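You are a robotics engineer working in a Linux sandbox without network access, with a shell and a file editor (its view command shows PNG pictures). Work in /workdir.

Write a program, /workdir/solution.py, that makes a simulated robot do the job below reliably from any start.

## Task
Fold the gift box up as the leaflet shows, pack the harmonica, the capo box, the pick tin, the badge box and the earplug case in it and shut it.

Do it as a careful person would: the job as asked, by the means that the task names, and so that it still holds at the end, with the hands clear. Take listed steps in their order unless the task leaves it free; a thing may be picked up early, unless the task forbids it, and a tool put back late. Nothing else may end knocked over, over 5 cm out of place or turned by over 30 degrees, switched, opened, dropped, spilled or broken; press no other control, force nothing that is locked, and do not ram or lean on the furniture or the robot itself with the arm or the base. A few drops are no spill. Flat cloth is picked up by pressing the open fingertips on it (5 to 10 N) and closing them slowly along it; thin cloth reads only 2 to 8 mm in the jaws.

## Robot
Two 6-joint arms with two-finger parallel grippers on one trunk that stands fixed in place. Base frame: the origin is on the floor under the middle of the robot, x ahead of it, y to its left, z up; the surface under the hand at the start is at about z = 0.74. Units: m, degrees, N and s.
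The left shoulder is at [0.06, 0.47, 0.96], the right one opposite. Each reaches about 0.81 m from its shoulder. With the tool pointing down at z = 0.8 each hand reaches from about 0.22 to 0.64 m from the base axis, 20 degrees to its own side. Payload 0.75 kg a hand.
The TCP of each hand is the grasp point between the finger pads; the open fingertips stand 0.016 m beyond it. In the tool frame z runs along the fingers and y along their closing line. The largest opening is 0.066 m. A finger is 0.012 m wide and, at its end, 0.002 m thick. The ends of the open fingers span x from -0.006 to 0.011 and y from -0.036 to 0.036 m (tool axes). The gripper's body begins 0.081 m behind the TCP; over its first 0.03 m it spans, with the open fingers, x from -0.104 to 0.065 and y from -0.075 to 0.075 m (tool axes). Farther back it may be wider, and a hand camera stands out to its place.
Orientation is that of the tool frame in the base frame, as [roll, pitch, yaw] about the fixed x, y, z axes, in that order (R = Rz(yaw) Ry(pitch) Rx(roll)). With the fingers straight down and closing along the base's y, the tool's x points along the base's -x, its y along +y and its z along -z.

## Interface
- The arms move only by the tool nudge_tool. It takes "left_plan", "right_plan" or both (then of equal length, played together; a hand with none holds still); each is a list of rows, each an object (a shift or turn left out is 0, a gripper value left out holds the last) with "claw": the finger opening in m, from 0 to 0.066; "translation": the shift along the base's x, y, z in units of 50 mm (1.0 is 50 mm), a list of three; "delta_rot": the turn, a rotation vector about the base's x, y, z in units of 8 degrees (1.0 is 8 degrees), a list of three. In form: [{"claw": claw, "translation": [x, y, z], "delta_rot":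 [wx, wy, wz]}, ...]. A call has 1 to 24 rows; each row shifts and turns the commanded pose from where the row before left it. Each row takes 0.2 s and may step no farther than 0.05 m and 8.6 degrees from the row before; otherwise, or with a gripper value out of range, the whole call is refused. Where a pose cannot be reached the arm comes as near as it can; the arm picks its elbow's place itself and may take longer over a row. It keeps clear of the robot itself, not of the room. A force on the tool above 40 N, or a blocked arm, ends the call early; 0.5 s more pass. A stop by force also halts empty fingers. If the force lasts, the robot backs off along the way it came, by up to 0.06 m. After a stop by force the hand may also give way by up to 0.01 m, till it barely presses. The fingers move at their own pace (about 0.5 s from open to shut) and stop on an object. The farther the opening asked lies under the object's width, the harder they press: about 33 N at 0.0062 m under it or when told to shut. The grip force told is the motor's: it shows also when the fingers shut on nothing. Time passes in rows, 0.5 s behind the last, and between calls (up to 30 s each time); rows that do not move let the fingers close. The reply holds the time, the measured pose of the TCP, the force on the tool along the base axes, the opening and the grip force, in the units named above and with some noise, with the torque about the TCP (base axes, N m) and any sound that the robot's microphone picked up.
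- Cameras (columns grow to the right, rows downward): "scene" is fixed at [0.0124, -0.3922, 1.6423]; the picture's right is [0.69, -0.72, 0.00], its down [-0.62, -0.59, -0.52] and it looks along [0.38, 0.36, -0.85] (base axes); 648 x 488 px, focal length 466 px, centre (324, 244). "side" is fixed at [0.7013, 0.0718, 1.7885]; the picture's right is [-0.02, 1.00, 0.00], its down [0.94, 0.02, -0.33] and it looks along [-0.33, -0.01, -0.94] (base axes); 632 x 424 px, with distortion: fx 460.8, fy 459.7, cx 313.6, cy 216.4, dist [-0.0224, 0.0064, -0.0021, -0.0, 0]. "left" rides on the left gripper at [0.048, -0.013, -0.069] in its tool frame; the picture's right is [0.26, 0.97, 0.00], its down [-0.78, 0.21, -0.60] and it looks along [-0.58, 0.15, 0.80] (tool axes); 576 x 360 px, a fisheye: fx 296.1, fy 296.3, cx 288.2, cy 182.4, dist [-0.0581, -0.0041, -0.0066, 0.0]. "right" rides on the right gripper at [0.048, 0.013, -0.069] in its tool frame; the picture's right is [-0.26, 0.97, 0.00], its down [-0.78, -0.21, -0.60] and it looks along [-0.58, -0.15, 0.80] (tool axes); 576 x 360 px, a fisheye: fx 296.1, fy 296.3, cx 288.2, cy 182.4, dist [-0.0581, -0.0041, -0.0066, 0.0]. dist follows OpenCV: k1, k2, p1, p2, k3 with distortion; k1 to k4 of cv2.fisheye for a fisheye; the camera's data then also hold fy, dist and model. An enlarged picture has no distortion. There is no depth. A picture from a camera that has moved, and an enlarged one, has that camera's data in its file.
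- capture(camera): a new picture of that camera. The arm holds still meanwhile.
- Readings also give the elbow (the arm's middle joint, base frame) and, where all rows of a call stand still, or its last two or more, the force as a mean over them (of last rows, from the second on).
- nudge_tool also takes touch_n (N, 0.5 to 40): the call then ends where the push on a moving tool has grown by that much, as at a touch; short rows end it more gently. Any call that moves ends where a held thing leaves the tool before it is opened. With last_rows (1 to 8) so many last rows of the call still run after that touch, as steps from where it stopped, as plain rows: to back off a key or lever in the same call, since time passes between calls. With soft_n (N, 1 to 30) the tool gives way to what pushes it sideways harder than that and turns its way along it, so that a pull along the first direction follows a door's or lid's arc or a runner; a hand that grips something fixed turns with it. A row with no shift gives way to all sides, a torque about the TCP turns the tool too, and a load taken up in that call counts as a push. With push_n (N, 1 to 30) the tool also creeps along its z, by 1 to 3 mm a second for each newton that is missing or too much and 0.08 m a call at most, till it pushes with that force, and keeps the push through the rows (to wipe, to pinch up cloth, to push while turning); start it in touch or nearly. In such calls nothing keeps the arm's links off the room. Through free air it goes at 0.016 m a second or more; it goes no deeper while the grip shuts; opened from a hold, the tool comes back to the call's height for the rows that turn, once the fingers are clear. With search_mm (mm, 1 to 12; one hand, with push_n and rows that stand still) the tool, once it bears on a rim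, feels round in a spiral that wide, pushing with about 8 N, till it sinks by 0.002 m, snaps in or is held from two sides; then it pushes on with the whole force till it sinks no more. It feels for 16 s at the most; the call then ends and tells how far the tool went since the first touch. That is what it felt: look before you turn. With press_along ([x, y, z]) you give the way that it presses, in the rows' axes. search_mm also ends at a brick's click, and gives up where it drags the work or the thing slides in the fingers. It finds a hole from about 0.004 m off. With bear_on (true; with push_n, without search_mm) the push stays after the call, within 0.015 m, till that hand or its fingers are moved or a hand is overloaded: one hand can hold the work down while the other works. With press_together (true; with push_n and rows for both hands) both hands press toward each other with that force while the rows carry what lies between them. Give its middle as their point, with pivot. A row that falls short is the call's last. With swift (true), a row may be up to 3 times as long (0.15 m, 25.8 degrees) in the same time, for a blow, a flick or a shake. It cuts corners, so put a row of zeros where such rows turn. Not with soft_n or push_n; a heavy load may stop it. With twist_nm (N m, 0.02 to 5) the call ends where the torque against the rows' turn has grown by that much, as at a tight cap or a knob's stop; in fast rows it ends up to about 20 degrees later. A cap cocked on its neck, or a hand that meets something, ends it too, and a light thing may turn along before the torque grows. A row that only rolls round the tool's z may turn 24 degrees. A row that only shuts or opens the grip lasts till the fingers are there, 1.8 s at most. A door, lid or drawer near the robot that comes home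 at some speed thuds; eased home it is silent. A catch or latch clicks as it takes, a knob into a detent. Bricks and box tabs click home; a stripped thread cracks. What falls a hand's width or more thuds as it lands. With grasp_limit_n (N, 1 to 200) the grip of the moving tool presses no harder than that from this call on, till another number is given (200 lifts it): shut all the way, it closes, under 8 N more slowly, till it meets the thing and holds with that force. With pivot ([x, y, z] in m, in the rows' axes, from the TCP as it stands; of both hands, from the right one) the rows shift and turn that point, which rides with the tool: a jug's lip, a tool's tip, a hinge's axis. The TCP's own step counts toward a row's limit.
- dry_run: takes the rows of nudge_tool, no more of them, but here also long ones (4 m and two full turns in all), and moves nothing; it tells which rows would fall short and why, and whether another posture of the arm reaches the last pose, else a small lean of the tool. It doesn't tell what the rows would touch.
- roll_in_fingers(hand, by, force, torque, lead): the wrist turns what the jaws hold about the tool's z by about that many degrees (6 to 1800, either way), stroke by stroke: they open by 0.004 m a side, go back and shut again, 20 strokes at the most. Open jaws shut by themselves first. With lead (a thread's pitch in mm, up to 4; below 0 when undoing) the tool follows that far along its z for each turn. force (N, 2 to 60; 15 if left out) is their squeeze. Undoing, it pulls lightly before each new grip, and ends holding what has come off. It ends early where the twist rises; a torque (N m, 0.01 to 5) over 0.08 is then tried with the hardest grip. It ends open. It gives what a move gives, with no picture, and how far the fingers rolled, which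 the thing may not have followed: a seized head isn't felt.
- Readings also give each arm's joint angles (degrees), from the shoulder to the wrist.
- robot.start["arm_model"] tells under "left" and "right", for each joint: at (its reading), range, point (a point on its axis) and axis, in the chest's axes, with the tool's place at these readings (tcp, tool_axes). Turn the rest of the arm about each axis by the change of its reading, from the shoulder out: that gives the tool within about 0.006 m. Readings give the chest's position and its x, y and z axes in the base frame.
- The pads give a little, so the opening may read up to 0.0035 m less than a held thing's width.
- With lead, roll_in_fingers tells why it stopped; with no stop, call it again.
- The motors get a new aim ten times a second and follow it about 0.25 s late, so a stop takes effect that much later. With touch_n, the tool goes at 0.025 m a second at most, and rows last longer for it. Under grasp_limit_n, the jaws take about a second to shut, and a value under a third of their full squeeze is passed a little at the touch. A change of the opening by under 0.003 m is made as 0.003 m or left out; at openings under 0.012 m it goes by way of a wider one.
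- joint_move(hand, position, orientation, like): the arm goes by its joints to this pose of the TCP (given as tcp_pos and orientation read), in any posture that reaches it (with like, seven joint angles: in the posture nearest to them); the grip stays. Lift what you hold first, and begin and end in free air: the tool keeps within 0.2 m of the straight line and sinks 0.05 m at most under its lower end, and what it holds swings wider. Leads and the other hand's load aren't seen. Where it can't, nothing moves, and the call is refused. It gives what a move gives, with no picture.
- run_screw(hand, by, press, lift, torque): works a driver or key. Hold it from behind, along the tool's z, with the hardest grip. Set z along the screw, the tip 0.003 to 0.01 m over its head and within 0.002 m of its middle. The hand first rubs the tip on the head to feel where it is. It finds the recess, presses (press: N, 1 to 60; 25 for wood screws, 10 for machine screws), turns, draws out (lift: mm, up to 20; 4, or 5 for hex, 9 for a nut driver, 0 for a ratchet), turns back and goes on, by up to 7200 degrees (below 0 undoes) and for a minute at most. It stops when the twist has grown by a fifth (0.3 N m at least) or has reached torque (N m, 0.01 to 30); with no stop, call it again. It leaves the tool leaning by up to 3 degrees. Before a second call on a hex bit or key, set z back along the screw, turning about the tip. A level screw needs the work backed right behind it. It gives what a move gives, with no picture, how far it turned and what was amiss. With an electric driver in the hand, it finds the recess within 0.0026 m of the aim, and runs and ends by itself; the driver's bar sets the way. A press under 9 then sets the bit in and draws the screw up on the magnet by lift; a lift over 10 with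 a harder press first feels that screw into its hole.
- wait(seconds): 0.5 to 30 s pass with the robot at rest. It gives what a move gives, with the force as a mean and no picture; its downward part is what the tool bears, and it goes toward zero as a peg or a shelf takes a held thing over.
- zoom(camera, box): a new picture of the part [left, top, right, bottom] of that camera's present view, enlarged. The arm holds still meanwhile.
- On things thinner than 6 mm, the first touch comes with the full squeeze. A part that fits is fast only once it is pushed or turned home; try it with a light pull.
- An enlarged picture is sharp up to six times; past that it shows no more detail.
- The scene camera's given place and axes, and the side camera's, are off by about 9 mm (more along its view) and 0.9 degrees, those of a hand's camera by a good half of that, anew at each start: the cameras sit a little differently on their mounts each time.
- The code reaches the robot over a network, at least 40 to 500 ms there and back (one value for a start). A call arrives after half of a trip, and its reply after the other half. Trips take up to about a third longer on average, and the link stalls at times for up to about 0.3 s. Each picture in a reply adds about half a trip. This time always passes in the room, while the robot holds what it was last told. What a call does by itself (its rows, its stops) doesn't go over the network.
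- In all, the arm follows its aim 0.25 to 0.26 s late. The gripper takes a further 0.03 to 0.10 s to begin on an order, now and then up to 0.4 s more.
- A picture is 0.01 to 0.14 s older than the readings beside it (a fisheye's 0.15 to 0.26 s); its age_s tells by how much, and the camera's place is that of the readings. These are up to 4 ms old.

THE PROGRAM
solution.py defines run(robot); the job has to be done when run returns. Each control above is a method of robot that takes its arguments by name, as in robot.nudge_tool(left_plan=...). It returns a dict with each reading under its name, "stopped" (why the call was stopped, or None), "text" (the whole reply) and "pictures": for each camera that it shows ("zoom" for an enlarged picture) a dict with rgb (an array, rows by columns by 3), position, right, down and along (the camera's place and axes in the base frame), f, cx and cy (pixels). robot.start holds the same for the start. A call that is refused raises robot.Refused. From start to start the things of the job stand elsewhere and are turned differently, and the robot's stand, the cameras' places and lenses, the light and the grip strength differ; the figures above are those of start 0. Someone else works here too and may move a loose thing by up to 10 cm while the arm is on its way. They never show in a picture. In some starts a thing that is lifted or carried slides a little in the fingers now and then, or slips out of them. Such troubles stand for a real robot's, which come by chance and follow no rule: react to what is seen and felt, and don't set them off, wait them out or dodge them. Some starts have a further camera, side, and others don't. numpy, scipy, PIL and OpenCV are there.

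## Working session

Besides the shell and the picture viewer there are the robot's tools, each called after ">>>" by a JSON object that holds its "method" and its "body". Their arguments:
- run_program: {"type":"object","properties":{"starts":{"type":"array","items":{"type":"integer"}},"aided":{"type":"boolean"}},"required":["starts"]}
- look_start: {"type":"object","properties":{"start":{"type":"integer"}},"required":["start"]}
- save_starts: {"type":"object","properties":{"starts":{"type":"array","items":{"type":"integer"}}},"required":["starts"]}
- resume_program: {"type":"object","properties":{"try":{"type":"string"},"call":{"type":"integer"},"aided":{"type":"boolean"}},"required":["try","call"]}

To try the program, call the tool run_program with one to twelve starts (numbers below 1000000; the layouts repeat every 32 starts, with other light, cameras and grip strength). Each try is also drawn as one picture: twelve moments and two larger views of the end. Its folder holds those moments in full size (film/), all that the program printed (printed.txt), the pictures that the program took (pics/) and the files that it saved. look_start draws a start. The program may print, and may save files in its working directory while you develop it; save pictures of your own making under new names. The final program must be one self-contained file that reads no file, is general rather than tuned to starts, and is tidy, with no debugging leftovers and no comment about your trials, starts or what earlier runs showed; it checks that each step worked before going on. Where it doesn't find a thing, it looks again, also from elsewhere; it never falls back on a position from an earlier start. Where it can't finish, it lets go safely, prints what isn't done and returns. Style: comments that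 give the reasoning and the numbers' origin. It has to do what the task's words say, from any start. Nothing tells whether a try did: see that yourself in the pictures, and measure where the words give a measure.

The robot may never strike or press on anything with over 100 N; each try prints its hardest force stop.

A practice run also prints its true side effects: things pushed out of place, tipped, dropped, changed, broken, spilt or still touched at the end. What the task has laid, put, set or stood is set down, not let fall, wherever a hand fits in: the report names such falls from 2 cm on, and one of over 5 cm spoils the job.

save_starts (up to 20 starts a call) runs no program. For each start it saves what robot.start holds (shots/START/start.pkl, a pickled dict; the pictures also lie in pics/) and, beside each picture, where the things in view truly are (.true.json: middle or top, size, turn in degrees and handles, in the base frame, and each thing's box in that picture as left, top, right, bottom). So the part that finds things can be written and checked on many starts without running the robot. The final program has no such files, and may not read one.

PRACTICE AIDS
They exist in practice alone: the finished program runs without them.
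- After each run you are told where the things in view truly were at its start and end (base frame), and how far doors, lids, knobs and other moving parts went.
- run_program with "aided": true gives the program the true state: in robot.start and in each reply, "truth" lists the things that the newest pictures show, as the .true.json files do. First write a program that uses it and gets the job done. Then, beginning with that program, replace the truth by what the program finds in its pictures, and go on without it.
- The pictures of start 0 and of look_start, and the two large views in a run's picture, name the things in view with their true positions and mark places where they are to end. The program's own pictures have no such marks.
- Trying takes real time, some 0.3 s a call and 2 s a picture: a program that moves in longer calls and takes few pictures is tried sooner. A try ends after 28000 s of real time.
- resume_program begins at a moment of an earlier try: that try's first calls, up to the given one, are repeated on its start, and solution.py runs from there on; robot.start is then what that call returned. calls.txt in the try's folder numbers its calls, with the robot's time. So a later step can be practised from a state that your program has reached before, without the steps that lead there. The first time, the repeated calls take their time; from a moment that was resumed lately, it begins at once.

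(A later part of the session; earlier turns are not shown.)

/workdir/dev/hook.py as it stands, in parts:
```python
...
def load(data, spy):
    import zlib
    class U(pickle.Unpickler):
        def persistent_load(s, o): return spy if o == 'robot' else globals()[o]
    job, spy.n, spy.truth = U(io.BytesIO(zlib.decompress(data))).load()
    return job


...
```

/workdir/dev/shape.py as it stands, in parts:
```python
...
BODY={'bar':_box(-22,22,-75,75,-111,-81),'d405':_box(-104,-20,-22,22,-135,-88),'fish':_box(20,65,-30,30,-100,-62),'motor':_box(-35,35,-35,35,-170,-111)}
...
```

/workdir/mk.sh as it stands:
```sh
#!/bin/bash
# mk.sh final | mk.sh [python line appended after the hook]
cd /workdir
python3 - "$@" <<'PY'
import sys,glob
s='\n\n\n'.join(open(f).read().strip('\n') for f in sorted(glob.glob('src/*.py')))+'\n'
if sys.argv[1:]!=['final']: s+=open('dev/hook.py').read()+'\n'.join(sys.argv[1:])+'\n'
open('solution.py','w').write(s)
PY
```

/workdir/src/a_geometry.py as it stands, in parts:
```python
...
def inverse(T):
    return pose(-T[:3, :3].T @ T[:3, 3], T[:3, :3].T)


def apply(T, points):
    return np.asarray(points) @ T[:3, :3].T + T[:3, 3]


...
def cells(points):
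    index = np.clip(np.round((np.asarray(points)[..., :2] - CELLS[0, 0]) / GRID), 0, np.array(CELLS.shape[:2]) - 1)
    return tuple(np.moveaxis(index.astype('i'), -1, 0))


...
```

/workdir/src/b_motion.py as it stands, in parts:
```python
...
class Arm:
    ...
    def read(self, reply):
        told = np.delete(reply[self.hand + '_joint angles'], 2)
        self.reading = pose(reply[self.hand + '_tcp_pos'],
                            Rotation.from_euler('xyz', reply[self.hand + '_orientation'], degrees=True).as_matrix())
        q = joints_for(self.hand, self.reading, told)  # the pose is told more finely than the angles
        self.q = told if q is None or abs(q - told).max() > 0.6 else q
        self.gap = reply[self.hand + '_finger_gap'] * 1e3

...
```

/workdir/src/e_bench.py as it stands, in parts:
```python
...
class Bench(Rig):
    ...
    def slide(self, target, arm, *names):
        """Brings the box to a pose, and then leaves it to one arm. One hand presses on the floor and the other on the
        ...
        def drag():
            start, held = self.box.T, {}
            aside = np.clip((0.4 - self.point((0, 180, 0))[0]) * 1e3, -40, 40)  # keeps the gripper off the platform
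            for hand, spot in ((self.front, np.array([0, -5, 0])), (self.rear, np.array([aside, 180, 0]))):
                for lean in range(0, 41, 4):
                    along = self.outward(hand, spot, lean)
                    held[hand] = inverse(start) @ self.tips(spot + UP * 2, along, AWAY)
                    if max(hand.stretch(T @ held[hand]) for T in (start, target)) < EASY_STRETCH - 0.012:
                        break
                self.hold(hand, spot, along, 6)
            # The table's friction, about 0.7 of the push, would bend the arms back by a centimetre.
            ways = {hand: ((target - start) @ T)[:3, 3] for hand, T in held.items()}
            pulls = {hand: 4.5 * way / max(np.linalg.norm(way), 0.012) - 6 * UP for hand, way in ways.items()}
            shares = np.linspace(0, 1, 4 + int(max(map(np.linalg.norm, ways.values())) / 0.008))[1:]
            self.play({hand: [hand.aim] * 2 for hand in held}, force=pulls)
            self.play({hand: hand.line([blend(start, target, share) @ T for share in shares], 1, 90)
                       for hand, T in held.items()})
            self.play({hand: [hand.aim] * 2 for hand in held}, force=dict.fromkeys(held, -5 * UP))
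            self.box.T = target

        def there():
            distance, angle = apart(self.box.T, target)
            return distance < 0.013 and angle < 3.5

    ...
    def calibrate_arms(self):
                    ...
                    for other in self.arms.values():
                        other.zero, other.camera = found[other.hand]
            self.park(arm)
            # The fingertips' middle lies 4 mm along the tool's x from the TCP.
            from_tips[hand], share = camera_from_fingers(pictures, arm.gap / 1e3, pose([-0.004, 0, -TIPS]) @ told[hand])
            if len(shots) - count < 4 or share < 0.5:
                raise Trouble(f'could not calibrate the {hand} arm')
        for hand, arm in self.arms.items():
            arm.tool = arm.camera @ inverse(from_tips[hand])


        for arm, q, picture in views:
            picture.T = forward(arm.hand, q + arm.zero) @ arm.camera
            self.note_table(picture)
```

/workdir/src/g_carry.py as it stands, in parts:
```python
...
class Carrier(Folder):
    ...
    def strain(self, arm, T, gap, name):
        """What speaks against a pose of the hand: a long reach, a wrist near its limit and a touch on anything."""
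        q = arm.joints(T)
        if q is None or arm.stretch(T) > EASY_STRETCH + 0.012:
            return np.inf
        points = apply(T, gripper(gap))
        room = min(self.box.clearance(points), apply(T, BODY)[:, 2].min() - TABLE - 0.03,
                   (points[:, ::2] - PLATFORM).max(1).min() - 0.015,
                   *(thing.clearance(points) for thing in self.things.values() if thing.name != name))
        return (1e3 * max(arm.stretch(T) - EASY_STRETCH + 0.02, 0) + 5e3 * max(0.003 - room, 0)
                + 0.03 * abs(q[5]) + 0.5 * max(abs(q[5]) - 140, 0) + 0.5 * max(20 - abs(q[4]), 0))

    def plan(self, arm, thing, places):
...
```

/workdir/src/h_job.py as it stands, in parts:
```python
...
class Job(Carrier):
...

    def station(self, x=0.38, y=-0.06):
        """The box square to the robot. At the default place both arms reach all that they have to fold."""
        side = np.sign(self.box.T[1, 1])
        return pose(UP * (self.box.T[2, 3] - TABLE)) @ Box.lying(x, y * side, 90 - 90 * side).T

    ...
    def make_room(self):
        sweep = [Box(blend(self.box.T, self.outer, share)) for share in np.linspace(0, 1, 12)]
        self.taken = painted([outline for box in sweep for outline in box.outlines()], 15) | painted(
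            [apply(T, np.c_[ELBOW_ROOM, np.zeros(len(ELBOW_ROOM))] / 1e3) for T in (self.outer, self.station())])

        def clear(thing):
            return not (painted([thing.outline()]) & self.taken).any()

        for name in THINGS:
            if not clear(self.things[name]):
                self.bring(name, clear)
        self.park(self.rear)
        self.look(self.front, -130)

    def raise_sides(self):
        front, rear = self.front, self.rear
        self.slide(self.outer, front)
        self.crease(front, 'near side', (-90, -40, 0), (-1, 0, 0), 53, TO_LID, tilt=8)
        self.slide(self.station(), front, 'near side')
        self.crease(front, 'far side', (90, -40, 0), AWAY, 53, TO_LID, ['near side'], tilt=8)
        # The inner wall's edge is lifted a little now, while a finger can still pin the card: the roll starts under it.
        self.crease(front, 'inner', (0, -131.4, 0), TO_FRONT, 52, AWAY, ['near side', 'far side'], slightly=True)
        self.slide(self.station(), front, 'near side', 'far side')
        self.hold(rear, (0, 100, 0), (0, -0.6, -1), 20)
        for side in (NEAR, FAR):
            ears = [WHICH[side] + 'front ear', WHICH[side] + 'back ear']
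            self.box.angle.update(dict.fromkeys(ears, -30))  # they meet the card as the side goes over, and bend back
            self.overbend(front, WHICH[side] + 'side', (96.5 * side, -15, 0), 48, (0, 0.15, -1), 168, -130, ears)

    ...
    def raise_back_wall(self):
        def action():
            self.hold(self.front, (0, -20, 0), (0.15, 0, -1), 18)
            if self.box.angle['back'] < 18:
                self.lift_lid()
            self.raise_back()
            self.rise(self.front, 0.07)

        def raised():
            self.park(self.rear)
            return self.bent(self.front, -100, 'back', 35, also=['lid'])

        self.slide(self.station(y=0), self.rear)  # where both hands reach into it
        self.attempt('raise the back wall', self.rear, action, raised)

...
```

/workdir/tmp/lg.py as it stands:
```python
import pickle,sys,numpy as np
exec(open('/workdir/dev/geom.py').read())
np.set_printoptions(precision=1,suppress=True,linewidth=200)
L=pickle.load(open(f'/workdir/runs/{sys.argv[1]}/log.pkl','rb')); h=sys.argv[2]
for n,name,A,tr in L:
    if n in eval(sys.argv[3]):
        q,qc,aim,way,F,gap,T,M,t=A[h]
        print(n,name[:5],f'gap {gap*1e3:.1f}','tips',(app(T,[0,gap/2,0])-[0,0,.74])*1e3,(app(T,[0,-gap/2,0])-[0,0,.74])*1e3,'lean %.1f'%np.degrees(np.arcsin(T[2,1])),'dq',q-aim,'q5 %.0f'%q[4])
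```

View /workdir/shots/23/pics/000_scene.png

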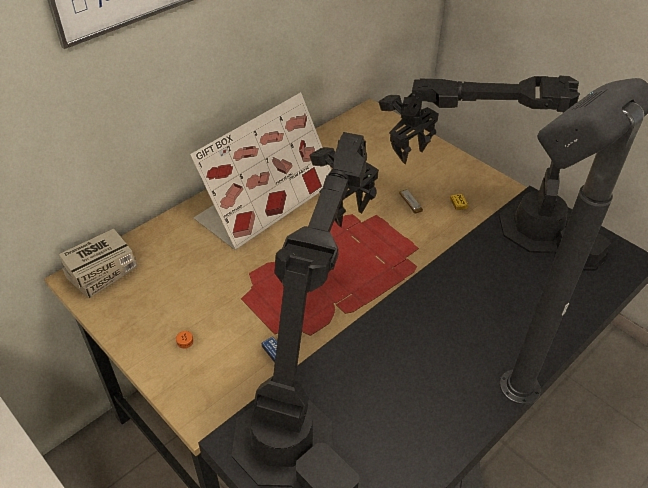

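```bash
cd /workdir; python3 - <<'PY'
import re
def sub(f,a,b,n=1):
    s=open(f).read(); assert s.count(a)>=1,(f,a); open(f,'w').write(s.replace(a,b) if n==0 else s.replace(a,b,n))
sub('src/h_job.py','def station(self, x=0.38, y=-0.06):','def station(self, x=0.395, y=-0.06):')
sub('src/h_job.py',"self.slide(self.station(), front, 'near side')\n","self.slide(self.station(0.38), front, 'near side')\n")
sub('src/h_job.py',"self.station(y=0)","self.station(0.38, 0)")
sub('src/h_job.py',"for T in (self.outer, self.station())])","for T in (self.outer, self.station(0.38))])")
sub('src/e_bench.py',"((self.front, np.array([0, -5, 0])), (self.rear, np.array([aside, 180, 0])))","((self.rear, np.array([aside, 180, 0])), (self.front, np.array([0, -5, 0])))")
sub('src/e_bench.py',"return distance < 0.013 and angle < 3.5","return distance < 0.011 and angle < 3.5")
sub('src/e_bench.py',"""inverse(from_tips[hand])


""","""inverse(from_tips[hand])
""")
sub('src/g_carry.py','''        """What speaks against a pose of the hand: a long reach, a wrist near its limit and a touch on anything."""''','''        """What speaks against a pose of the hand: a long reach, a wrist near its limit, a touch on anything known,
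        and its body over what is not bare table, since something tall may stand there."""''')
sub('src/g_carry.py',"""+ 5e3 * max(0.003 - room, 0)
""","""+ 5e3 * max(0.003 - room, 0)
                + 0.6 * (self.wood[cells(apply(T, BODY))] < 0).sum()
""")
PY
sed -i 's/self.wood\[:\]=(G\[.CELLS.\]\[...,0\]>EDGE\[n\]\/1e3)&(abs(G\[.CELLS.\]\[...,1\])<0.59)&(G\[.CELLS.\]\[...,0\]<0.72)/&; self.wood[(G["CELLS"][...,0]>0.62)\&(abs(G["CELLS"][...,1])<0.27)]=-1/' dev/mock2.py; ./mk.sh; python3 dev/mock2.py 23 2>&1 | cut -c1-330
```

```text
23 harm:8 badg:8 254 !! ['heard: click, click']
harm>box:16 capo>box:22 pick>box:17 badg>box:14 earp>box:3 DONE 615
   calls 615 pics 54 time 1187
     raise_sides/crease/strokes {'rbar-table': 0, 'rfish-far side': 5, 'rfish-far front ear': 2}
     raise_sides/slide/drag {'rfish-near side': 2}
     raise_sides/crease/land {'right r': -567}
     raise_sides/crease/rise {'right r': -568}
     raise_sides/crease/bent {'right r': -568}
     raise_sides/overbend/go {'right r': -569}
     roll_front_wall/press_home/push {'lbar-platform': 5, 'lfish-near side': 2}
     roll_front_wall/press_home/claw {'lbar-platform': 6, 'lfish-near side': 8}
     roll_front_wall/press_home/rise {'lbar-platform': 6, 'lfish-near side': 7}
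     fold_back_ears/back_ear {'Ld405-Rmotor': 8}
     fold_wings_and_flap/crease/strokes {'lbar-table': 3}
     fold_wings_and_flap/slide/drag {'rfish-near side': -1}
     raise_back_wall/lift_lid/go {'lfish-flap': 3}
     raise_back_wall/lift_lid/claw {'lfish-flap': 3}
     raise_back_wall/lift_lid {'Ld405-Rwrist': 4, 'Ld405-Rforearm': 8}
     raise_back_wall/raise_back {'lfish-flap': -1, 'lmotor-flap': 0, 'lfish-lid': 0, 'lwrist-flap': -2, 'lbar-flap': 4}
     raise_back_wall/rise {'rfish-inner': 7}
     pack/bring/seek {'rd405-leaflet': -2, 'right r': -565}
     pack/bring/carry {'rd405-leaflet': -27, 'rfinger-leaflet': -2, 'rbar-leaflet': -12, 'rd405-near side': 4}
     shut/close_lid/lower {'lfish-lid': 2}
```

>>> {"method": "run_program", "body": {"starts": [23], "aided": true}}

```text
start 23: the program ran to its end; ended at 635 s after 322 calls; force stops 1, the hardest at 40 N; side effects: gift box back is still touched; picture: runs/060_start23/film.png
truly, at the start (base frame, m): gift box middle [0.388, -0.06, 0.741], turned -4.0 degrees; harmonica middle [0.428, -0.369, 0.75], turned -20.0 degrees; gift box inside top [0.388, -0.059, 0.743], turned -4.0 degrees; capo box middle [0.598, -0.346, 0.75], turned 98.0 degrees; pick tin middle [0.325, -0.477, 0.749], turned 149.0 degrees; badge box middle [0.291, 0.298, 0.749], turned 172.0 degrees; earplug case middle [0.473, 0.441, 0.75], turned -24.0 degrees; gift box inner wall middle [0.375, -0.222, 0.741], turned to -0.0 degrees (shut 90.0, open 0.0); gift box wall top middle [0.378, -0.193, 0.741], turned to -0.0 degrees (shut 90.0, open 0.0); gift box front wall middle [0.38, -0.163, 0.741], turned to -0.0 degrees (shut 90.0, open 0.0); gift box right front ear middle [0.503, -0.172,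 0.741], turned to -0.0 degrees (shut 90.0, open 0.0); gift box left front ear middle [0.257, -0.153, 0.741], turned to -0.0 degrees (shut 90.0, open 0.0); gift box left back ear middle [0.273, 0.051, 0.741], turned to 0.0 degrees (shut 90.0, open 0.0); gift box left lid wing middle [0.291, 0.152, 0.741], turned to 0.0 degrees (shut 90.0, open 0.0); gift box left side middle [0.265, -0.051, 0.741], turned to 0.0 degrees (shut 90.0, open 0.0); gift box back wall middle [0.395, 0.043, 0.741], turned to -0.0 degrees (shut 90.0, open 0.0)
truly, at the end (base frame, m): gift box middle [0.394, -0.052, 0.741], turned 0.0 degrees; harmonica middle [0.459, -0.434, 0.75], turned -1.0 degrees; gift box inside top [0.394, -0.05, 0.743], turned 0.0 degrees; capo box middle [0.598, -0.346, 0.75], turned 98.0 degrees; pick tin middle [0.325, -0.477, 0.749], turned 149.0 degrees; badge box middle [0.35, 0.363, 0.749], turned -180.0 degrees; earplug case middle [0.473, 0.441, 0.75], turned -24.0 degrees; gift box back wall middle [0.394, 0.052, 0.741], turned to -0.0 degrees (shut 90.0, open 0.0); gift box lid middle [0.394, 0.15, 0.741], turned to 0.0 degrees (shut 90.0, open 0.0); gift box right back ear middle [0.498, 0.051, 0.767], turned to 0.1 degrees (shut 90.0, open 0.0); gift box left back ear middle [0.292, 0.051, 0.767], turned to -4.8 degrees (shut 90.0, open 0.0); gift box inner wall middle [0.394, -0.211, 0.754], turned to 28.5 degrees (shut 90.0, open 0.0); gift box right side middle [0.498, -0.052, 0.767], turned to 72.6 degrees (shut 90.0, open 0.0); gift box right lid wing middle [0.506, 0.153, 0.742], turned to 0.1 degrees (shut 90.0, open 0.0); gift box left side middle [0.294, -0.052, 0.768], turned to 82.5 degrees (shut 90.0, open 0.0); gift box left lid wing middle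 [0.282, 0.153, 0.742], turned to 0.1 degrees (shut 90.0, open 0.0)
truly, parts that move: gift box inner wall turns from 90 (shut) to 0 (open) degrees: -0 at the start, -0.1 to 59.6 on the way, 28.5 at the end; gift box wall top turns from 90 (shut) to 0 (open) degrees: -0 at the start, -0 to 15.1 on the way, 0.5 at the end; gift box front wall turns from 90 (shut) to 0 (open) degrees: -0 at the start, -0.5 to 1 on the way, 0.1 at the end; gift box right front ear turns from 90 (shut) to 0 (open) degrees: -0 at the start, -0 to 1.1 on the way, 0.1 at the end; gift box left front ear turns from 90 (shut) to 0 (open) degrees: -0 at the start, -16.9 to -0 on the way, -4.5 at the end; gift box left back ear turns from 90 (shut) to 0 (open) degrees: 0 at the start, -17.1 to 0 on the way, -4.8 at the end; gift box left lid wing turns from 90 (shut) to 0 (open) degrees: 0 at the start, 0 to 0.1 on the way, 0.1 at the end; gift box left side turns from 90 (shut) to 0 (open) degrees: 0 at the start, 0 to 144 on the way, 82.5 at the end
[0@0] [1@60] [2@105] raise the near side: not done yet
raise the far side: not done yet
raise the inner: not done yet
291 !! ['stopped in row 8 (right hand): the force on the tool passed its limit at 40 N (the readings are from after the stop); the commande']
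set the near side upright: stopped in row 8 (right hand): the force on the tool passed its limit at 40 N (the readings are from after the stop); the commanded pose is now the measured one
set the near side upright: not done yet
set the near side upright: not done yet
set the near side upright: not done yet
TROUBLE raise the sides 322 could not set the near side upright
```

```bash
cd /workdir; python3 lg.py 60 105 322 f | cut -c1-200; python3 lg.py 60 270 322 | cut -c1-200
```

```text
/workdir/runs/060_start23 1 322
105 make_room fit 0.99 moved [ 0.2 -0.9] off [ 1.7 -4.3] -0.3 
123 slide/seen_there fit 1.00 moved [-1.8 0 ] off [ 2.2 -5 ] 0.0 
126 crease/land fit 1.00 moved [-0.7 2.1] off [ 1.5 -2.9] 0.0 
138 raise_sides/crease fit 1.00 moved [-1.1 -4.4] off [ 2.3 -4.3] 0.0 near side:8(8)
141 crease/land fit 1.00 moved [-1.1 1.9] off [ 1.2 -2.4] 0.1 
173 raise_sides/crease fit 0.99 moved [18.4 1.9] off [ 2.6 -4.5] -0.1 near side:63(62)
190 slide/seen_there fit 0.99 moved [5.9 0.2] off [ 1.9 -3.8] -0.1 near side:63(62)
193 crease/land fit 1.00 moved [-1.3 -1.4] off [ 0.6 -5.2] -0.2 near side:63(62)
205 raise_sides/crease fit 1.00 moved [0.7 0.4] off [ 2.3 -4.8] 0.4 far side:12(12) near side:63(62)
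208 crease/land fit 0.98 moved [-1 -0.8] off [ 1.3 -5.7] 0.3 near side:63(62)
229 raise_sides/crease fit 1.00 moved [-5.2 -1.4] off [ 2.1 -4.1] 0.2 far side:73(73) near side:62(62)
232 crease/land fit 1.00 moved [-0.2 1.6] off [ 2 -2.5] 0.3 near side:62(62) far side:72(73)
251 raise_sides/crease fit 0.99 moved [0 2.2] off [ 2 -4.3] 0.2 inner:18(18) near side:63(62) far side:73(73)
254 crease/land fit 1.00 moved [-0.9 1.5] off [ 1.1 -2.9] 0.2 near side:63(62) far side:71(73)
267 raise_sides/crease fit 0.99 moved [1 3.4] off [ 2.2 -3.4] 0.1 inner:30(29) near side:63(61) far side:72(73)
284 slide/seen_there fit 0.99 moved [ 0.4 -0.4] off [ 2.4 -4.4] 0.0 near side:63(61) far side:73(73)
291 raise_sides/overbend  stopped in row 8 (right hand): the force on the tool passed its limit at 40 N (the readings are from after the stop); the commande
300 overbend/upright fit 0.97 moved [3.2 3.9] off [ 2.6 -4.5] -0.1 near side:84(82) near front ear:-4(-4) near back ear:-30(-4)
311 overbend/upright fit 0.96 moved [-1.9 0.6] off [ 2.7 -3.9] -0.0 near side:84(82) near front ear:-4(-4) near back ear:-30(-4)
322 overbend/upright fit 0.97 moved [-0.3 -0.1] off [ 2.4 -4 ] -0.2 near side:84(82) near front ear:-5(-4) near back ear:-30(-5)
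/workdir/runs/060_start23 1 322
270 hold/push l[15 180 3] e[0 -0 1] g0 inner:29 <gift 377 -51 742 -2 0> 
271 go/claw r[0 -151 134] e[1 2 4] g0  
272 hold/go r[1 -3 17] e[1 2 5] g0 near side:61 far side:73 
273 drag/hold r[1 -4 4] e[1 1 2] g0  
274 hold/push r[1 -4 4] e[1 1 2] g0  
275 slide/drag l[15 180 3] e[1 -0 1] g0 r[1 -4 4] e[1 1 2] g0  
276 slide/drag l[29 175 3] e[4 -1 1] g0 r[20 -11 4] e[4 -1 2] g0  <gift 393 -56 741 -1 0> 
277 slide/drag l[29 175 3] e[4 -0 1] g0 r[20 -10 4] e[4 -1 2] g0  
278 seen_there/rise l[19 179 26] e[4 -1 4] g0  
279 seen_there/rise r[3 -6 23] e[3 -1 1] g0  
280 seen_there/park l[-127 458 240] e[-2 -2 -1] g0  
281 go/claw r[3 -6 26] e[3 -1 4] g66  
282 seen_there/go r[-1 -129 130] e[-1 1 0] g66  
283 seen_there/wait  
284 slide/seen_there  fit 0.99 moved [ 0.4 -0.4] off [ 2.4 -4.4] 0.0 near side:63(61) far side:73(73)
285 hold/go l[2 99 17] e[2 -1 5] g0  
286 raise_sides/hold l[4 97 4] e[4 -3 2] g0  
287 hold/push l[4 96 4] e[4 -4 2] g0  
288 overbend/go r[-88 -24 77] e[9 -9 27] g66  
289 overbend/go r[-97 -15 49] e[0 0 -0] g66  
290 raise_sides/overbend r[-32 -13 35] e[-4 2 2] g66 near side:136 
291 raise_sides/overbend  <gift 396 -53 741 0 0>  stopped in row 8 (right hand): the force on the tool passed its limit at 40 N (the readings are from after the stop); the commande
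292 raise_sides/overbend l[1 102 4] e[1 2 2] g0 near front ear:-17 near back ear:-17 near side:144 
293 back_off/push r[-24 -10 32] e[0 0 1] g66  
294 back_off/claw r[-24 -10 32] e[0 1 1] g66  
295 overbend/back_off r[-19 -12 69] e[5 3 9] g66 near front ear:-4 near back ear:-4 near side:83 
296 back_off/rise r[-18 -13 120] e[6 2 9] g66  
297 upright/go r[3 -122 139] e[3 8 9] g66  
298 upright/go r[4 -127 140] e[4 3 10] g66  
299 upright/wait  
300 overbend/upright  fit 0.97 moved [3.2 3.9] off [ 2.6 -4.5] -0.1 near side:84(82) near front ear:-4(-4) near back ear:-30(-4)
301 overbend/go r[-83 -27 92] e[14 -12 43] g66  
302 overbend/go r[-94 -13 61] e[3 2 11] g66  
303 raise_sides/overbend r[-26 -11 43] e[1 4 10] g66 near side:132 
304 raise_sides/overbend r[-10 -11 18] e[6 4 12] g66 near side:83 
305 overbend/wait  
306 raise_sides/overbend r[-77 -12 59] e[4 3 9] g66  
307 overbend/rise r[-76 -11 89] e[5 4 10] g66  
308 upright/go r[-2 -116 136] e[-2 14 6] g66  
309 upright/go r[5 -126 141] e[5 4 11] g66  
310 upright/wait  
311 overbend/upright  fit 0.96 moved [-1.9  0.6] off [ 2.7 -3.9] -0.0 near side:84(82) near front ear:-4(-4) near back ear:-30(-4)
312 overbend/go r[-86 -22 93] e[11 -7 43] g66  
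313 overbend/go r[-93 -14 58] e[4 1 9] g66  
314 raise_sides/overbend r[-26 -11 40] e[2 4 7] g66 near side:137 
315 raise_sides/overbend r[-13 -14 15] e[3 1 8] g66 near side:83 
316 overbend/wait  
317 raise_sides/overbend r[-78 -12 60] e[3 3 10] g66  
318 overbend/rise r[-78 -12 89] e[3 3 10] g66  
319 upright/go r[-3 -117 135] e[-3 13 5] g66  
320 upright/go r[4 -127 140] e[4 3 10] g66  
321 upright/wait  
322 overbend/upright  fit 0.97 moved [-0.3 -0.1] off [ 2.4 -4. ] -0.2 near side:84(82) near front ear:-5(-4) near back ear:-30(-5)
```

```bash
cd /workdir; grep -n "def overbend" -A28 dev/fold.py; grep -n "overbend" dev/e*.py | head -20; python3 lg.py 60 126 138 | cut -c1-200;  python3 lg.py 60 141 173 | cut -c1-200
```

```text
/workdir/runs/060_start23 1 322
126 crease/land  <gift 411 -55 741 -2 0> fit 1.00 moved [-0.7  2.1] off [ 1.5 -2.9] 0.0 
127 crease/land r[-122 -38 12] e[1 2 3] g66  
128 crease/land r[-121 -34 6] e[2 6 3] g66  
129 land/push r[-122 -34 3] e[2 5 1] g65  
130 strokes/claw r[-122 -35 4] e[1 5 1] g59  
131 strokes/lean_to r[-123 -38 4] e[-3 2 2] g57  
132 strokes/lean_to r[-116 -38 15] e[-1 2 -2] g42 near side:8 <gift 409 -58 742 -2 0> 
133 raise_sides/crease r[-115 -39 25] e[-0 1 0] g39  
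134 crease/rise r[-115 -39 96] e[-0 1 1] g39  
135 go/claw r[-115 -39 97] e[0 1 2] g66  
136 crease/go r[-0 -109 130] e[0 1 -0] g66  
137 crease/wait  
138 raise_sides/crease  fit 1.00 moved [-1.1 -4.4] off [ 2.3 -4.3] 0.0 near side:8(8)
/workdir/runs/060_start23 1 322
141 crease/land near side:8 <gift 409 -58 742 -2 0> fit 1.00 moved [-1.1  1.9] off [ 1.2 -2.4] 0.1 
142 crease/land r[-123 -39 9] e[0 1 -0] g66  
143 crease/land r[-122 -37 4] e[1 3 1] g66  
144 land/push r[-122 -37 3] e[1 3 1] g66  
145 strokes/claw r[-120 -38 4] e[3 2 1] g59  
146 strokes/lean_to r[-120 -38 4] e[-1 2 2] g59  
147 strokes/lean_to r[-119 -38 17] e[-3 2 -0] g49 near side:39 
148 strokes/push r[-116 -38 19] e[-0 2 1] g42 near side:15 <gift 413 -58 741 -2 0> 
149 strokes/lean_to r[-121 -39 4] e[2 1 2] g66  <gift 416 -58 741 -1 0> 
150 strokes/push r[-122 -39 3] e[1 1 1] g66  
151 strokes/claw r[-119 -40 3] e[4 -0 1] g49  <gift 412 -59 742 -2 0> 
152 strokes/lean_to r[-119 -40 4] e[-4 -0 1] g49  
153 strokes/lean_to r[-108 -39 22] e[-1 1 1] g47 near side:63 
154 strokes/push r[-107 -38 24] e[-0 2 3] g44  <gift 415 -58 741 -3 0> 
155 strokes/lean_to r[-121 -40 4] e[2 -0 2] g66 near side:32 <gift 418 -59 742 -3 0> 
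156 strokes/push r[-121 -40 4] e[2 -1 1] g66  
157 strokes/claw r[-117 -42 3] e[6 -2 1] g43 near side:29 <gift 412 -61 742 -4 0> 
158 strokes/lean_to r[-113 -41 4] e[-1 -1 1] g34 near side:45 
159 strokes/lean_to r[-99 -39 14] e[3 1 -2] g22 near side:105 <gift 414 -57 741 -4 0> 
160 strokes/lean_to r[-100 -40 6] e[1 0 1] g3 near side:94 <gift 407 -58 741 -4 0> 
161 strokes/lean_to r[-121 -40 4] e[2 0 2] g66 near side:56 <gift 414 -57 742 -3 0> 
162 strokes/push r[-121 -40 4] e[2 -0 1] g66  
163 strokes/claw r[-116 -42 4] e[7 -2 2] g21 near side:62 <gift 401 -59 742 -4 0> 
164 strokes/lean_to r[-105 -41 5] e[-5 -1 2] g2 near side:87 
165 strokes/claw r[-105 -41 5] e[-5 -0 2] g2  
166 strokes/lean_to r[-90 -36 9] e[1 4 5] g12 near side:116 <gift 419 -51 742 -3 1> 
167 strokes/lean_to r[-90 -38 6] e[1 2 3] g2 near side:79 <gift 417 -54 742 -3 0> 
168 raise_sides/crease r[-92 -42 10] e[-1 -2 -1] g27 near side:62 
169 crease/rise r[-90 -40 82] e[1 -0 1] g27  <gift 426 -54 742 -1 0> 
170 go/claw r[-90 -40 83] e[1 -0 2] g66  
171 crease/go r[-0 -110 134] e[-0 -0 4] g66  
172 crease/wait  
173 raise_sides/crease  fit 0.99 moved [18.4  1.9] off [ 2.6 -4.5] -0.1 near side:63(62)
```

```bash
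cd /workdir; grep -n "def crease" -A75 dev/fold.py; python3 lg.py 60 193 267 | cut -c1-200
```

```text
38:    def crease(s,a,name,H,out,length,top,inset=6.5,tilt=0,most=45,names=(),enough=None):
39-        g=s.g; H=np.array(H,float); out=np.array(out,float); top=np.array(top,float); along=np.cross(UP,out); pin=H-out*inset+UP*2.5
40-        def at(lean,gap,z=0):
41-            c,n=cs(lean); d=out*n-UP*c; d=d*cs(tilt)[0]+along*cs(tilt)[1]
42-            y=out*c+UP*n; x=np.cross(y,d); x*=np.sign(x@top)
43-            return s.hand(pin+UP*(z+5*abs(cs(tilt)[1])),d,x,-out,gap)
44-        def move(*goals,claw=None,force=None,**kw):
45-            S=[]
46-            for lean,gap,step in goals:
47-                n=int(max(abs(lean-now[0])/step,abs(gap-now[1])/10))+1; S+=list(np.linspace(now,[lean,gap],n+1)[1:]); now[:]=lean,gap
48-            a.point=app(inv(at(lean,gap)),s.pt(pin)); Q=[a.aim]
49-            for l,w in S: Q+=[a.joints(at(l,w),Q[-1])]
50-            if any(q is None for q in Q): raise Trouble('crease out of reach')
51-            g.play({a:Q[1:]},{a:claw},False,{} if force is None else {a:force},**kw)
52-        def lean_now(): y=a.now()[:3,1]; return np.degrees(np.arcsin(y[2]*np.sign(y@s.vec(out))))
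53-        level=-1.9; now=[level,66]; N=14
54-        def grip(): return g.last[a.h+'_grasp_force']
55-        def strokes_():
56-            g.line(a,at(level,66,7),step=0.006); a.point=app(inv(a.goal()),s.pt(pin)); g.line(a,at(level,66),step=0.004,free=False)
57-            g.push(a,-N*UP); now[:]=level,66; s.say(a,f'down {lean_now():.1f}')
58-            for i in range(2):
59-                if abs(lean_now()-level)>0.35: move((now[0]+level-lean_now(),66,1)); s.say(a,f'level {lean_now():.1f}')
60-            for i in range(6):
61-                flat=s.box.ang[name]<8
62-                g.claw(a,(length-13)/1e3 if flat else 0,8); first=a.gap*1e3
63-                if MOCK: first=(58,50,45,3)[i]; g.claw(a,first/1e3)
64-                move((now[0],first,1)); second=a.gap*1e3
65-                if second>6: move((18,second,1.5 if flat else 3),(29 if flat else 45,second,2 if flat else 3))
66-                s.say(a,f'pinch {first:.1f} {second:.1f} lean')
67-                if a.gap<0.0012 or flat and a.gap<(length-10)/1e3: return False
68-                if a.gap<0.02 and not enough:
69-                    if a.gap>0.005: move((15,3,5),force=-5*UP)
70-                    g.claw(a,0.003 if MOCK else 0,16); move((most,3,4),force=-8*UP); s.say(a,'clamp'); move((-10,3,6),force=-3*UP); s.box.ang[name]=70; return True
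71-                s.box.ang[name]=11 if flat else 27 if i<2 else 38
72-                if a.gap<0.03: move((10,a.gap*1e3,5),force=-3*UP)
73-                else: g.push(a,-3*UP,2)
74-                move((level,66,5),claw=0.066)
75-                if enough and s.box.ang[name]>=enough: return True
76-                g.push(a,-N*UP,2)
77-        for attempt in range(4):
78-            s.go(a,at(level,66,28),claw=0.066); relocate(g,s.box,a,names=[*names,name][:len(names)+(attempt>0)])
79-            try: clamped=strokes_()
80-            except Trouble: clamped=False
81-            g.line(a,pose(UP*0.008)@a.goal(),step=0.003,force=[0,0,0],claw=min(a.gap+0.025,0.066) if 0.0012<a.gap<0.038 else None,free=False); s.let_go(a,0.07); s.say(a,'raised')
82-            if clamped: return
83-        raise Trouble(name+' will not come up')
84-    def flatten(s,a,name,H,out,r,z,top,most,secs=20):
85-        g=s.g; out=np.array(out,float); H=np.array(H,float)
86-        def at(t,du=0):
87-            c,n=cs(t); return s.hand(H+out*(r*c+1.5*n+du)+UP*(1.5+r*n-1.5*c),z,top,out,66)
88-        s.go(a,at(90,du=32),claw=0.066); g.line(a,*[at(t) for t in np.r_[90:141:10]],step=0.008,free=False)
89-        g.line(a,*[at(t) for t in np.r_[147:most-2:7,most]],step=0.003,free=False); s.say(a,f'pressed {a.F.round()}')
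90-        g.call('wait',seconds=secs); s.say(a,'held')
91-        g.line(a,*[at(t) for t in (150,130,110,90)],at(90,du=16),step=0.012,free=False); s.let_go(a,0.03); s.say(a,'free'); s.box.ang[name]=90
92-    def back_ear(s,a,sx,last=148,lean=27,secs=20):
93-        """pushes a back ear round with the shut fingertips"""
94-        g=s.g; name='back ear'+'-+'[sx>0]; H=np.array([sx*96.5,73.3,38]); z=s.toward(a,H,lean if sx>0 else 5); top=(-0.3,1,0) if sx>0 else (0,-1,0)
95-        R=s.box.T[:3,:3].T@s.hand(H,z,top)[:3,:3]
96-        tip=np.array([[x,y*(1.9+0.47*d),-d] for d in (0,15/cs(lean)[0]) for x in (5+0.18*d,-5-0.376*d) for y in (-1,1)])@R.T
97-        def at(t,off=0):
98-            c,n=cs(t); along=np.array([-sx*n,c,0]); normal=np.array([sx*c,n,0]); k=(tip@normal).argmin()
99-            return s.hand(H+along*36+normal*(1.5+off)-tip[k]*[1,1,0],z,top)
100-        t=s.box.ang[name]; s.go(a,at(t,12),claw=0)
101-        g.line(a,*[at(t) for t in np.arange(last,t,-12)[::-1]],step=0.012,free=False); s.say(a,'ear over'); g.call('wait',seconds=secs); s.say(a,'held')
102-        g.line(a,*[at(t) for t in np.linspace(last,90,5)],at(90,10),step=0.015,free=False); s.let_go(a,0.05); s.say(a,'ear free'); s.box.ang[name]=90
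103-    def toward(s,a,p,lean):
104-        """the tool's z, leaning back toward the arm's shoulder, in the box's axes"""
105-        d=p-s.local(SH[a.h]); d[2]=0; c,n=cs(lean); return unit(d)*n-UP*c
106-    def ear(s,a,end,sx,last=140,r=48,lean=12):
107-        """grips an ear low down and swings it round its crease; end -1 is the front"""
108-        g=s.g; side='side'+'-+'[sx>0]; name=('front','back')[end>0]+' ear'+'-+'[sx>0]
109-        def at(t,S=88,up=0):
110-            F=Box(np.eye(4),{side:S,name:t}).frames()[name]; p=app(F,np.array([sx*117,end*(73.3+r),1.5])/1e3)*1e3; n=F[:3,2]
111-            z=s.toward(a,p,lean); return s.hand(p+UP*up,z-n*(z@n),-sx*end*F[:3,1])
112-        t=max(s.box.ang[name],-15); s.go(a,at(t),claw=0.066); g.claw(a,0.003 if MOCK else 0); s.say(a,'ear gripped')
113-        g.line(a,*[at(t) for t in np.arange(last,t,-7)[::-1]],turn=8,free=False); g.call('wait',seconds=8); s.say(a,'ear over')
/workdir/runs/060_start23 1 322
193 crease/land near side:62 <gift 384 -56 742 0 0> fit 1.00 moved [-1.3 -1.4] off [ 0.6 -5.2] -0.2 near side:63(62)
194 crease/land r[125 -39 12] e[2 1 3] g66  
195 crease/land r[123 -40 3] e[1 0 1] g66  
196 land/push r[123 -40 3] e[0 -0 0] g66  
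197 strokes/claw r[121 -40 2] e[-2 0 -0] g59  
198 strokes/lean_to r[121 -40 2] e[1 0 0] g59  
199 strokes/lean_to r[113 -40 14] e[-3 -0 -3] g42 far side:12 
200 raise_sides/crease r[113 -40 23] e[-3 -0 -2] g39  
201 crease/rise r[116 -39 97] e[0 1 1] g39  
202 go/claw r[117 -39 98] e[1 1 3] g66  
203 crease/go r[0 -110 131] e[0 -0 1] g66  
204 crease/wait  
205 raise_sides/crease  fit 1.00 moved [0.7 0.4] off [ 2.3 -4.8] 0.4 far side:12(12) near side:63(62)
206 land/go r[121 -40 32] e[-2 -0 2] g66  
207 land/wait  
208 crease/land  fit 0.98 moved [-1.  -0.8] off [ 1.3 -5.7] 0.3 near side:63(62)
209 crease/land r[125 -38 12] e[2 2 3] g66  
210 crease/land r[122 -40 2] e[-1 -0 0] g66  
211 land/push r[123 -40 2] e[-0 -0 0] g66  
212 strokes/claw r[121 -40 2] e[-2 0 -0] g58  
213 strokes/lean_to r[121 -40 3] e[2 0 0] g58  
214 strokes/lean_to r[111 -41 23] e[1 -1 -1] g49 far side:58 <gift 381 -57 741 -1 0> 
215 strokes/push r[111 -41 23] e[0 -1 -1] g48  
216 strokes/lean_to r[124 -40 2] e[1 0 0] g66 far side:28 
217 strokes/push r[124 -40 2] e[1 0 -0] g66  
218 strokes/claw r[121 -38 2] e[-2 2 0] g46  <gift 387 -55 742 -1 0> 
219 strokes/lean_to r[117 -39 3] e[3 1 0] g38 far side:42 
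220 strokes/lean_to r[99 -44 6] e[-5 -4 -11] g4 far side:126 <gift 388 -61 741 -2 0> 
221 strokes/claw r[98 -44 6] e[-5 -4 -11] g3  
222 strokes/lean_to r[95 -44 6] e[4 -4 1] g2 far side:132 <gift 385 -61 741 -2 0> 
223 strokes/lean_to r[96 -40 6] e[4 -0 3] g2 far side:81 <gift 382 -58 742 -1 0> 
224 raise_sides/crease r[94 -40 12] e[3 -0 1] g27 far side:73 
225 crease/rise r[94 -40 80] e[2 -0 -1] g27  <gift 377 -59 742 -2 0> 
226 go/claw r[94 -40 84] e[3 -0 3] g66  
227 crease/go r[1 -108 130] e[1 2 -0] g66  
228 crease/wait  
229 raise_sides/crease  fit 1.00 moved [-5.2 -1.4] off [ 2.1 -4.1] 0.2 far side:73(73) near side:62(62)
230 land/go r[-0 -164 31] e[-0 -0 1] g66  
231 land/wait  
232 crease/land  fit 1.00 moved [-0.2  1.6] off [ 2.  -2.5] 0.3 near side:62(62) far side:72(73)
233 crease/land r[1 -164 9] e[1 0 1] g66  
234 crease/land r[1 -164 2] e[1 0 1] g66  
235 land/push r[1 -164 2] e[1 1 0] g66  
236 strokes/claw r[1 -161 2] e[1 4 0] g56  
237 strokes/lean_to r[1 -160 2] e[1 -1 1] g56  
238 strokes/lean_to r[1 -156 18] e[1 -0 1] g54 inner:18 top:15 
239 strokes/push r[2 -155 16] e[2 0 -0] g42 inner:2 top:0 
240 strokes/lean_to r[1 -164 2] e[1 0 1] g66  <gift 378 -54 742 -2 0> 
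241 strokes/push r[1 -164 2] e[1 1 0] g65  
242 strokes/claw r[1 -161 2] e[1 4 0] g51  <gift 378 -58 742 -2 0> 
243 strokes/lean_to r[1 -161 3] e[1 -4 1] g51  
244 strokes/lean_to r[2 -151 22] e[2 -2 2] g48 inner:41 top:9 
245 strokes/push r[2 -151 23] e[2 -2 2] g48  
246 strokes/lean_to r[1 -163 2] e[1 1 1] g66 inner:18 top:0 <gift 377 -55 742 -2 0> 
247 raise_sides/crease r[-2 -167 8] e[-2 -2 -1] g66  
248 crease/rise r[2 -165 81] e[2 -1 2] g66  
249 crease/go r[0 -149 133] e[0 1 3] g66  
250 crease/wait  
251 raise_sides/crease  fit 0.99 moved [0.  2.2] off [ 2.  -4.3] 0.2 inner:18(18) near side:63(62) far side:73(73)
252 land/go r[-0 -163 30] e[-0 1 0] g66  
253 land/wait  
254 crease/land  fit 1.00 moved [-0.9  1.5] off [ 1.1 -2.9] 0.2 near side:63(62) far side:71(73)
255 crease/land r[1 -164 9] e[1 -0 1] g66  
256 crease/land r[-0 -164 2] e[-0 -0 1] g66  
257 land/push r[0 -164 2] e[0 0 0] g66  
258 strokes/claw r[-1 -161 2] e[-1 4 1] g52  <gift 376 -58 742 -2 0> 
259 strokes/lean_to r[-1 -160 2] e[-1 -3 1] g51  
260 strokes/lean_to r[0 -150 21] e[0 -1 1] g48 inner:60 top:10 
261 strokes/push r[1 -150 24] e[1 -0 3] g41  <gift 378 -53 742 -2 0> 
262 strokes/lean_to r[0 -163 2] e[0 2 1] g66 inner:29 top:0 <gift 378 -48 742 -2 0> 
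263 raise_sides/crease r[-4 -167 8] e[-4 -2 -1] g66  <gift 377 -51 742 -2 0> 
264 crease/rise r[1 -164 80] e[1 0 0] g66  
265 crease/go r[0 -148 131] e[0 2 1] g66  
266 crease/wait  
267 raise_sides/crease  fit 0.99 moved [1.  3.4] off [ 2.2 -3.4] 0.1 inner:30(29) near side:63(61) far side:72(73)
```

```bash
cd /workdir; grep -n "flatten" dev/e*.py | cut -c1-220; grep -l "pressed" runs/*/printed.txt; for f in $(grep -l "pressed" runs/*/printed.txt); do grep -B1 -A2 "pressed" $f | cut -c1-220 | head -12; echo; done | head -70; python3 - <<'PY'
import pickle
L=pickle.load(open('/workdir/runs/060_start23/log.pkl','rb'))
for r in L[286:293]+L[301:305]: print(r['n'],r['F'])
PY
```

```text
dev/e19.py:4:    j.flatten(B,'wing-',(-91.8,215,0),(-1,0,0),38,(0,-0.1,-1),(0,-1,0),158)
dev/e19.py:5:    j.flatten(B,'wing+',(91.8,215,0),(1,0,0),38,(0,-0.1,-1),(0,-1,0),158)
dev/e19.py:6:    j.flatten(B,'flap',(0,272.7,0),(0,1,0),38,(0.1,0,-1),(1,0,0),175)
dev/e22.py:5:    j.flatten(B,'wing-',(-91.8,215,0),(-1,0,0),38,(0,-0.1,-1),(0,-1,0),155)
dev/e22.py:6:    j.flatten(B,'wing+',(91.8,215,0),(1,0,0),38,(0,-0.1,-1),(0,-1,0),155)
dev/e23.py:8:    j.flatten(B,'wing-',(-91.8,215,0),(-1,0,0),38,(0,-0.1,-1),(0,-1,0),158)
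dev/e23.py:9:    j.flatten(B,'wing+',(91.8,215,0),(1,0,0),38,(0,-0.1,-1),(0,-1,0),158)
runs/022_start23/printed.txt
runs/043_start23/printed.txt
runs/049_start23/printed.txt
runs/051_start23/printed.txt
runs/055_start23/printed.txt
runs/056_start23/printed.txt
runs/058_start23/printed.txt
49 pressed err [-3 -1  2] gap 65.6 grip 0 [0.388, -0.06, 0.741] -4.0 
50 pinch err [ 1 -1  2] gap 56.2 grip 7 [0.387, -0.06, 0.742] -4.0 
52 lean err [-2  1  2] gap 54.8 grip 8 [0.389, -0.059, 0.741] -5.0 -side:25
--
78 relocate [-0.74  9.82 -0.42 -0.98] [0.14 0.4  0.06 0.49] 174 205 [388.98 -53.59] -4.71
81 pressed err [2 0 1] gap 65.8 grip 1 [0.381, -0.054, 0.742] -4.0 
82 pinch err [-2  2  1] gap 50.8 grip 7 [0.384, -0.054, 0.742] -4.0 -side:67
84 lean err [-4  0 -5] gap 6.2 grip 0 [0.381, -0.054, 0.742] -5.0 -side:67

pressed 143.6 [-22. -20.  20.] [-6.  4.  9.]
free 78.8 [11. 14. -5.] [-1.  1.  1.]
pressed 143.5 [-18. -17.  19.] [-7.  4.  8.]
held 151.8 [-8. -6. 10.] [-1.  3.  3.]
free 90.6 [11. 13. -6.] [ 0.  1. -0.]
pressed 148.1 [-19. -17.  14.] [-3.  2.  5.]
free 90.6 [10. 13. -5.] [-1.  3.  0.]
later 90.5 [ 4.  6. -4.] [-2.  3.  3.]
pressed 143.1 [10.  1. 19.] [18. -1. 20.]
free 80.5 [-18. -13.   1.] [-0.  0.  1.]
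pressed 144.1 [ 8. -0. 19.] [17. -0. 19.]
held 161.3 [ 4. -2. 11.] [11.  0.  9.]

391 relocate [ 3.7 -7.9  0.2] sd [1.4 0.7 0.3] 292 311 off truth [ 2.2 -3.7] -0.1 {'wing-': 67, 'wing+': 70, 'flap': 74}
398 pressed [-15.  10.   7.] [ 0 -4  2] gap 66.0 [0.41, -0.068, 0.741] -1.0 inner wall:91 -back ear:83 -lid wing:156 -side:89 lid flap:72 +back ear:89 +side:89
399 held [ 3 -5  1] gap 66.0 [0.41, -0.068, 0.741] -2.0 inner wall:91 -back ear:83 -lid wing:159 -side:89 lid flap:72 +back ear:89 +side:89
401 free [ 1 -1 -1] gap 66.0 [0.41, -0.068, 0.741] -2.0 inner wall:91 front wall:90 -back ear:83 -lid wing:95 -side:89 +back ear:89 +side:89
404 pressed [ 6. -1.  7.] [5 0 3] gap 66.0 [0.41, -0.068, 0.741] -1.0 inner wall:91 -back ear:83 -side:89 lid flap:72 +lid wing:152 +back ear:89 +side:89
405 held [ 1  0 -1] gap 66.0 [0.409, -0.069, 0.741] -1.0 inner wall:91 -back ear:83 -side:89 lid flap:72 +lid wing:160 +back ear:89 +side:89
407 free [ 1  1 -2] gap 66.0 [0.409, -0.069, 0.741] -1.0 inner wall:91 -back ear:83 -side:89 lid flap:72 +lid wing:96 +back ear:89 +side:89
410 pressed [-12.  14.   8.] [3 0 2] gap 66.0 [0.409, -0.069, 0.741] -1.0 inner wall:91 -back ear:83 -lid wing:95 lid flap:172 +lid wing:96 +back ear:89 +side:89
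411 held [ 5 -1  2] gap 66.0 [0.409, -0.069, 0.741] -1.0 inner wall:91 -back ear:83 -lid wing:95 lid flap:172 +lid wing:96 +back ear:89 +side:89
413 free [ 2  0 -2] gap 66.0 [0.409, -0.069, 0.741] -1.0 inner wall:91 front wall:90 -back ear:83 -side:89 lid flap:104 +back ear:89 +side:89

410 pressed [-15.  15.   5.] [3 0 1] gap 66.0 [0.409, -0.069, 0.741] -1.0 inner wall:91 -back ear:83 -lid wing:95 lid flap:146 +lid wing:96 +back ear:89 +side:89
411 held [ 5 -2  1] gap 66.0 [0.409, -0.069, 0.741] -1.0 inner wall:91 -back ear:83 -lid wing:95 lid flap:149 +lid wing:96 +back ear:89 +side:89
413 free [ 1  0 -2] gap 66.0 [0.409, -0.069, 0.741] -1.0 inner wall:91 front wall:90 -back ear:83 -side:89 lid flap:89 +back ear:89 +side:89

381 relocate [ 2.3 -6.9 -0.3] sd [1.5 0.8 0.3] 287 301 off truth [ 2.7 -3.7] 0.3 {'wing-': 67, 'wing+': 71, 'flap': 35}
388 pressed [-15.  11.   8.] [-1 -2  1] gap 66.0 [0.409, -0.067, 0.741] -2.0 inner wall:91 -back ear:83 -lid wing:153 -side:90 lid flap:33 +back ear:89 +side:89
389 held [ 2 -3 -1] gap 66.0 [0.409, -0.068, 0.741] -2.0 -lid wing:157
391 free [ 1 -1 -1] gap 66.0 [0.409, -0.068, 0.741] -2.0 front wall:90 -lid wing:94
394 pressed [ 9. -4.  4.] [ 5 -2  6] gap 66.0 [0.409, -0.068, 0.741] -2.0 +lid wing:146
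395 held [ 2 -2  3] gap 66.0 [0.409, -0.068, 0.741] -2.0 +lid wing:151
397 free [ 0  0 -3] gap 66.0 [0.409, -0.068, 0.741] -2.0 +lid wing:90

396 relocate [-2.8 -6.9 -0.1] sd [1.4 0.7 0.3] 293 304 off truth [ 2.3 -4.1] 0.2 {'wing-': 67, 'wing+': 71, 'flap': 72}
403 pressed [-13.  11.   7.] [-1 -2  2] gap 66.0 [0.407, -0.072, 0.741] -2.0 inner wall:91 -lid wing:155
404 held [ 2 -3  1] gap 66.0 [0.408, -0.073, 0.741] -2.0 -lid wing:157
406 free [ 2  1 -1] gap 66.0 [0.408, -0.073, 0.741] -2.0 front wall:90 -lid wing:94
409 pressed [ 6. -4.  7.] [4 0 4] gap 66.0 [0.408, -0.073, 0.741] -2.0 +lid wing:152
410 held [1 0 0] gap 66.0 [0.408, -0.073, 0.741] -2.0 +lid wing:159
412 free [ 0  1 -3] gap 66.0 [0.408, -0.073, 0.741] -2.0 +lid wing:95

49 pressed [-1  1  2] gap 65.6 [0.388, -0.06, 0.741] -4.0 
50 -15 [-1 10  2] gap 64.8 [0.387, -0.065, 0.741] -4.0 
51 -30 [-2 12  2] gap 64.8 [0.385, -0.078, 0.741] -4.0 
56 pressed [3 3 2] gap 0.0 [0.383, -0.086, 0.741] -4.0 
57 -15 [-2  7  2] gap 0.0 [0.378, -0.096, 0.741] -4.0 
58 -30 [-3  8  2] gap 0.0 [0.376, -0.109, 0.741] -5.0 

287 {'left': [3.7, -5.3, 14.6], 'right': [8.3, 8.1, -3.6]}
288 {'left': [2.3, -2.5, 15.7], 'right': [0.8, 0.2, 4.3]}
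289 {'left': [2.1, -2.5, 15.4], 'right': [3.0, 3.3, 5.0]}
290 {'left': [1.1, -2.6, 15.4], 'right': [-14.8, -13.0, 6.8]}
291 {'left': [0.9, -1.4, 3.5], 'right': [6.1, 5.1, 3.5]}
292 {'left': [16.1, -12.5, 6.4], 'right': [5.1, 6.1, 2.5]}
293 {'left': [16.2, -11.2, 7.3], 'right': [-0.7, 0.5, 0.5]}
302 {'left': [6.9, -3.7, 9.1], 'right': [3.1, 2.6, 4.5]}
303 {'left': [3.8, -4.4, 9.0], 'right': [-10.9, -10.8, 4.3]}
304 {'left': [5.4, -2.3, 9.5], 'right': [-7.1, -6.7, 4.6]}
305 {'left': [3.5, -1.0, 9.5], 'right': [-1.7, -2.5, 2.5]}
```

```bash
cd /workdir; grep -n "'pressed'\|\"pressed\|f'pressed" dev/e*.py | cut -c1-200; cat runs/043_start23/printed.txt | cut -c1-200 | head -30; f=$(grep -l "later" dev/e*.py | head -1); echo $f; cat $f | cut -c1-220
```

```text
dev/e25.py:4:        g.line(F,j.hand(p+[0,0,2],z,(1,0,0)),step=0.005,free=False); F.point=np.zeros(3); g.push(F,-N*UP); j.say(F,'pressed')
pressed 143.6 [-22. -20.  20.] [-6.  4.  9.]
free 78.8 [11. 14. -5.] [-1.  1.  1.]
pressed 143.5 [-18. -17.  19.] [-7.  4.  8.]
held 151.8 [-8. -6. 10.] [-1.  3.  3.]
free 90.6 [11. 13. -6.] [ 0.  1. -0.]
pressed 148.1 [-19. -17.  14.] [-3.  2.  5.]
free 90.6 [10. 13. -5.] [-1.  3.  0.]
later 90.5 [ 4.  6. -4.] [-2.  3.  3.]
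pressed 143.1 [10.  1. 19.] [18. -1. 20.]
free 80.5 [-18. -13.   1.] [-0.  0.  1.]
pressed 144.1 [ 8. -0. 19.] [17. -0. 19.]
held 161.3 [ 4. -2. 11.] [11.  0.  9.]
free 96.5 [-18. -14.   2.] [-1.  1.  1.]
pressed 160.5 [ 5. -0. 21.] [12.  3. 18.]
free 96.5 [-19. -14.   1.] [-0.  2. -0.]
later 96.5 [-5. -4.  1.] [ 2.  1. -1.]
last call 185
```

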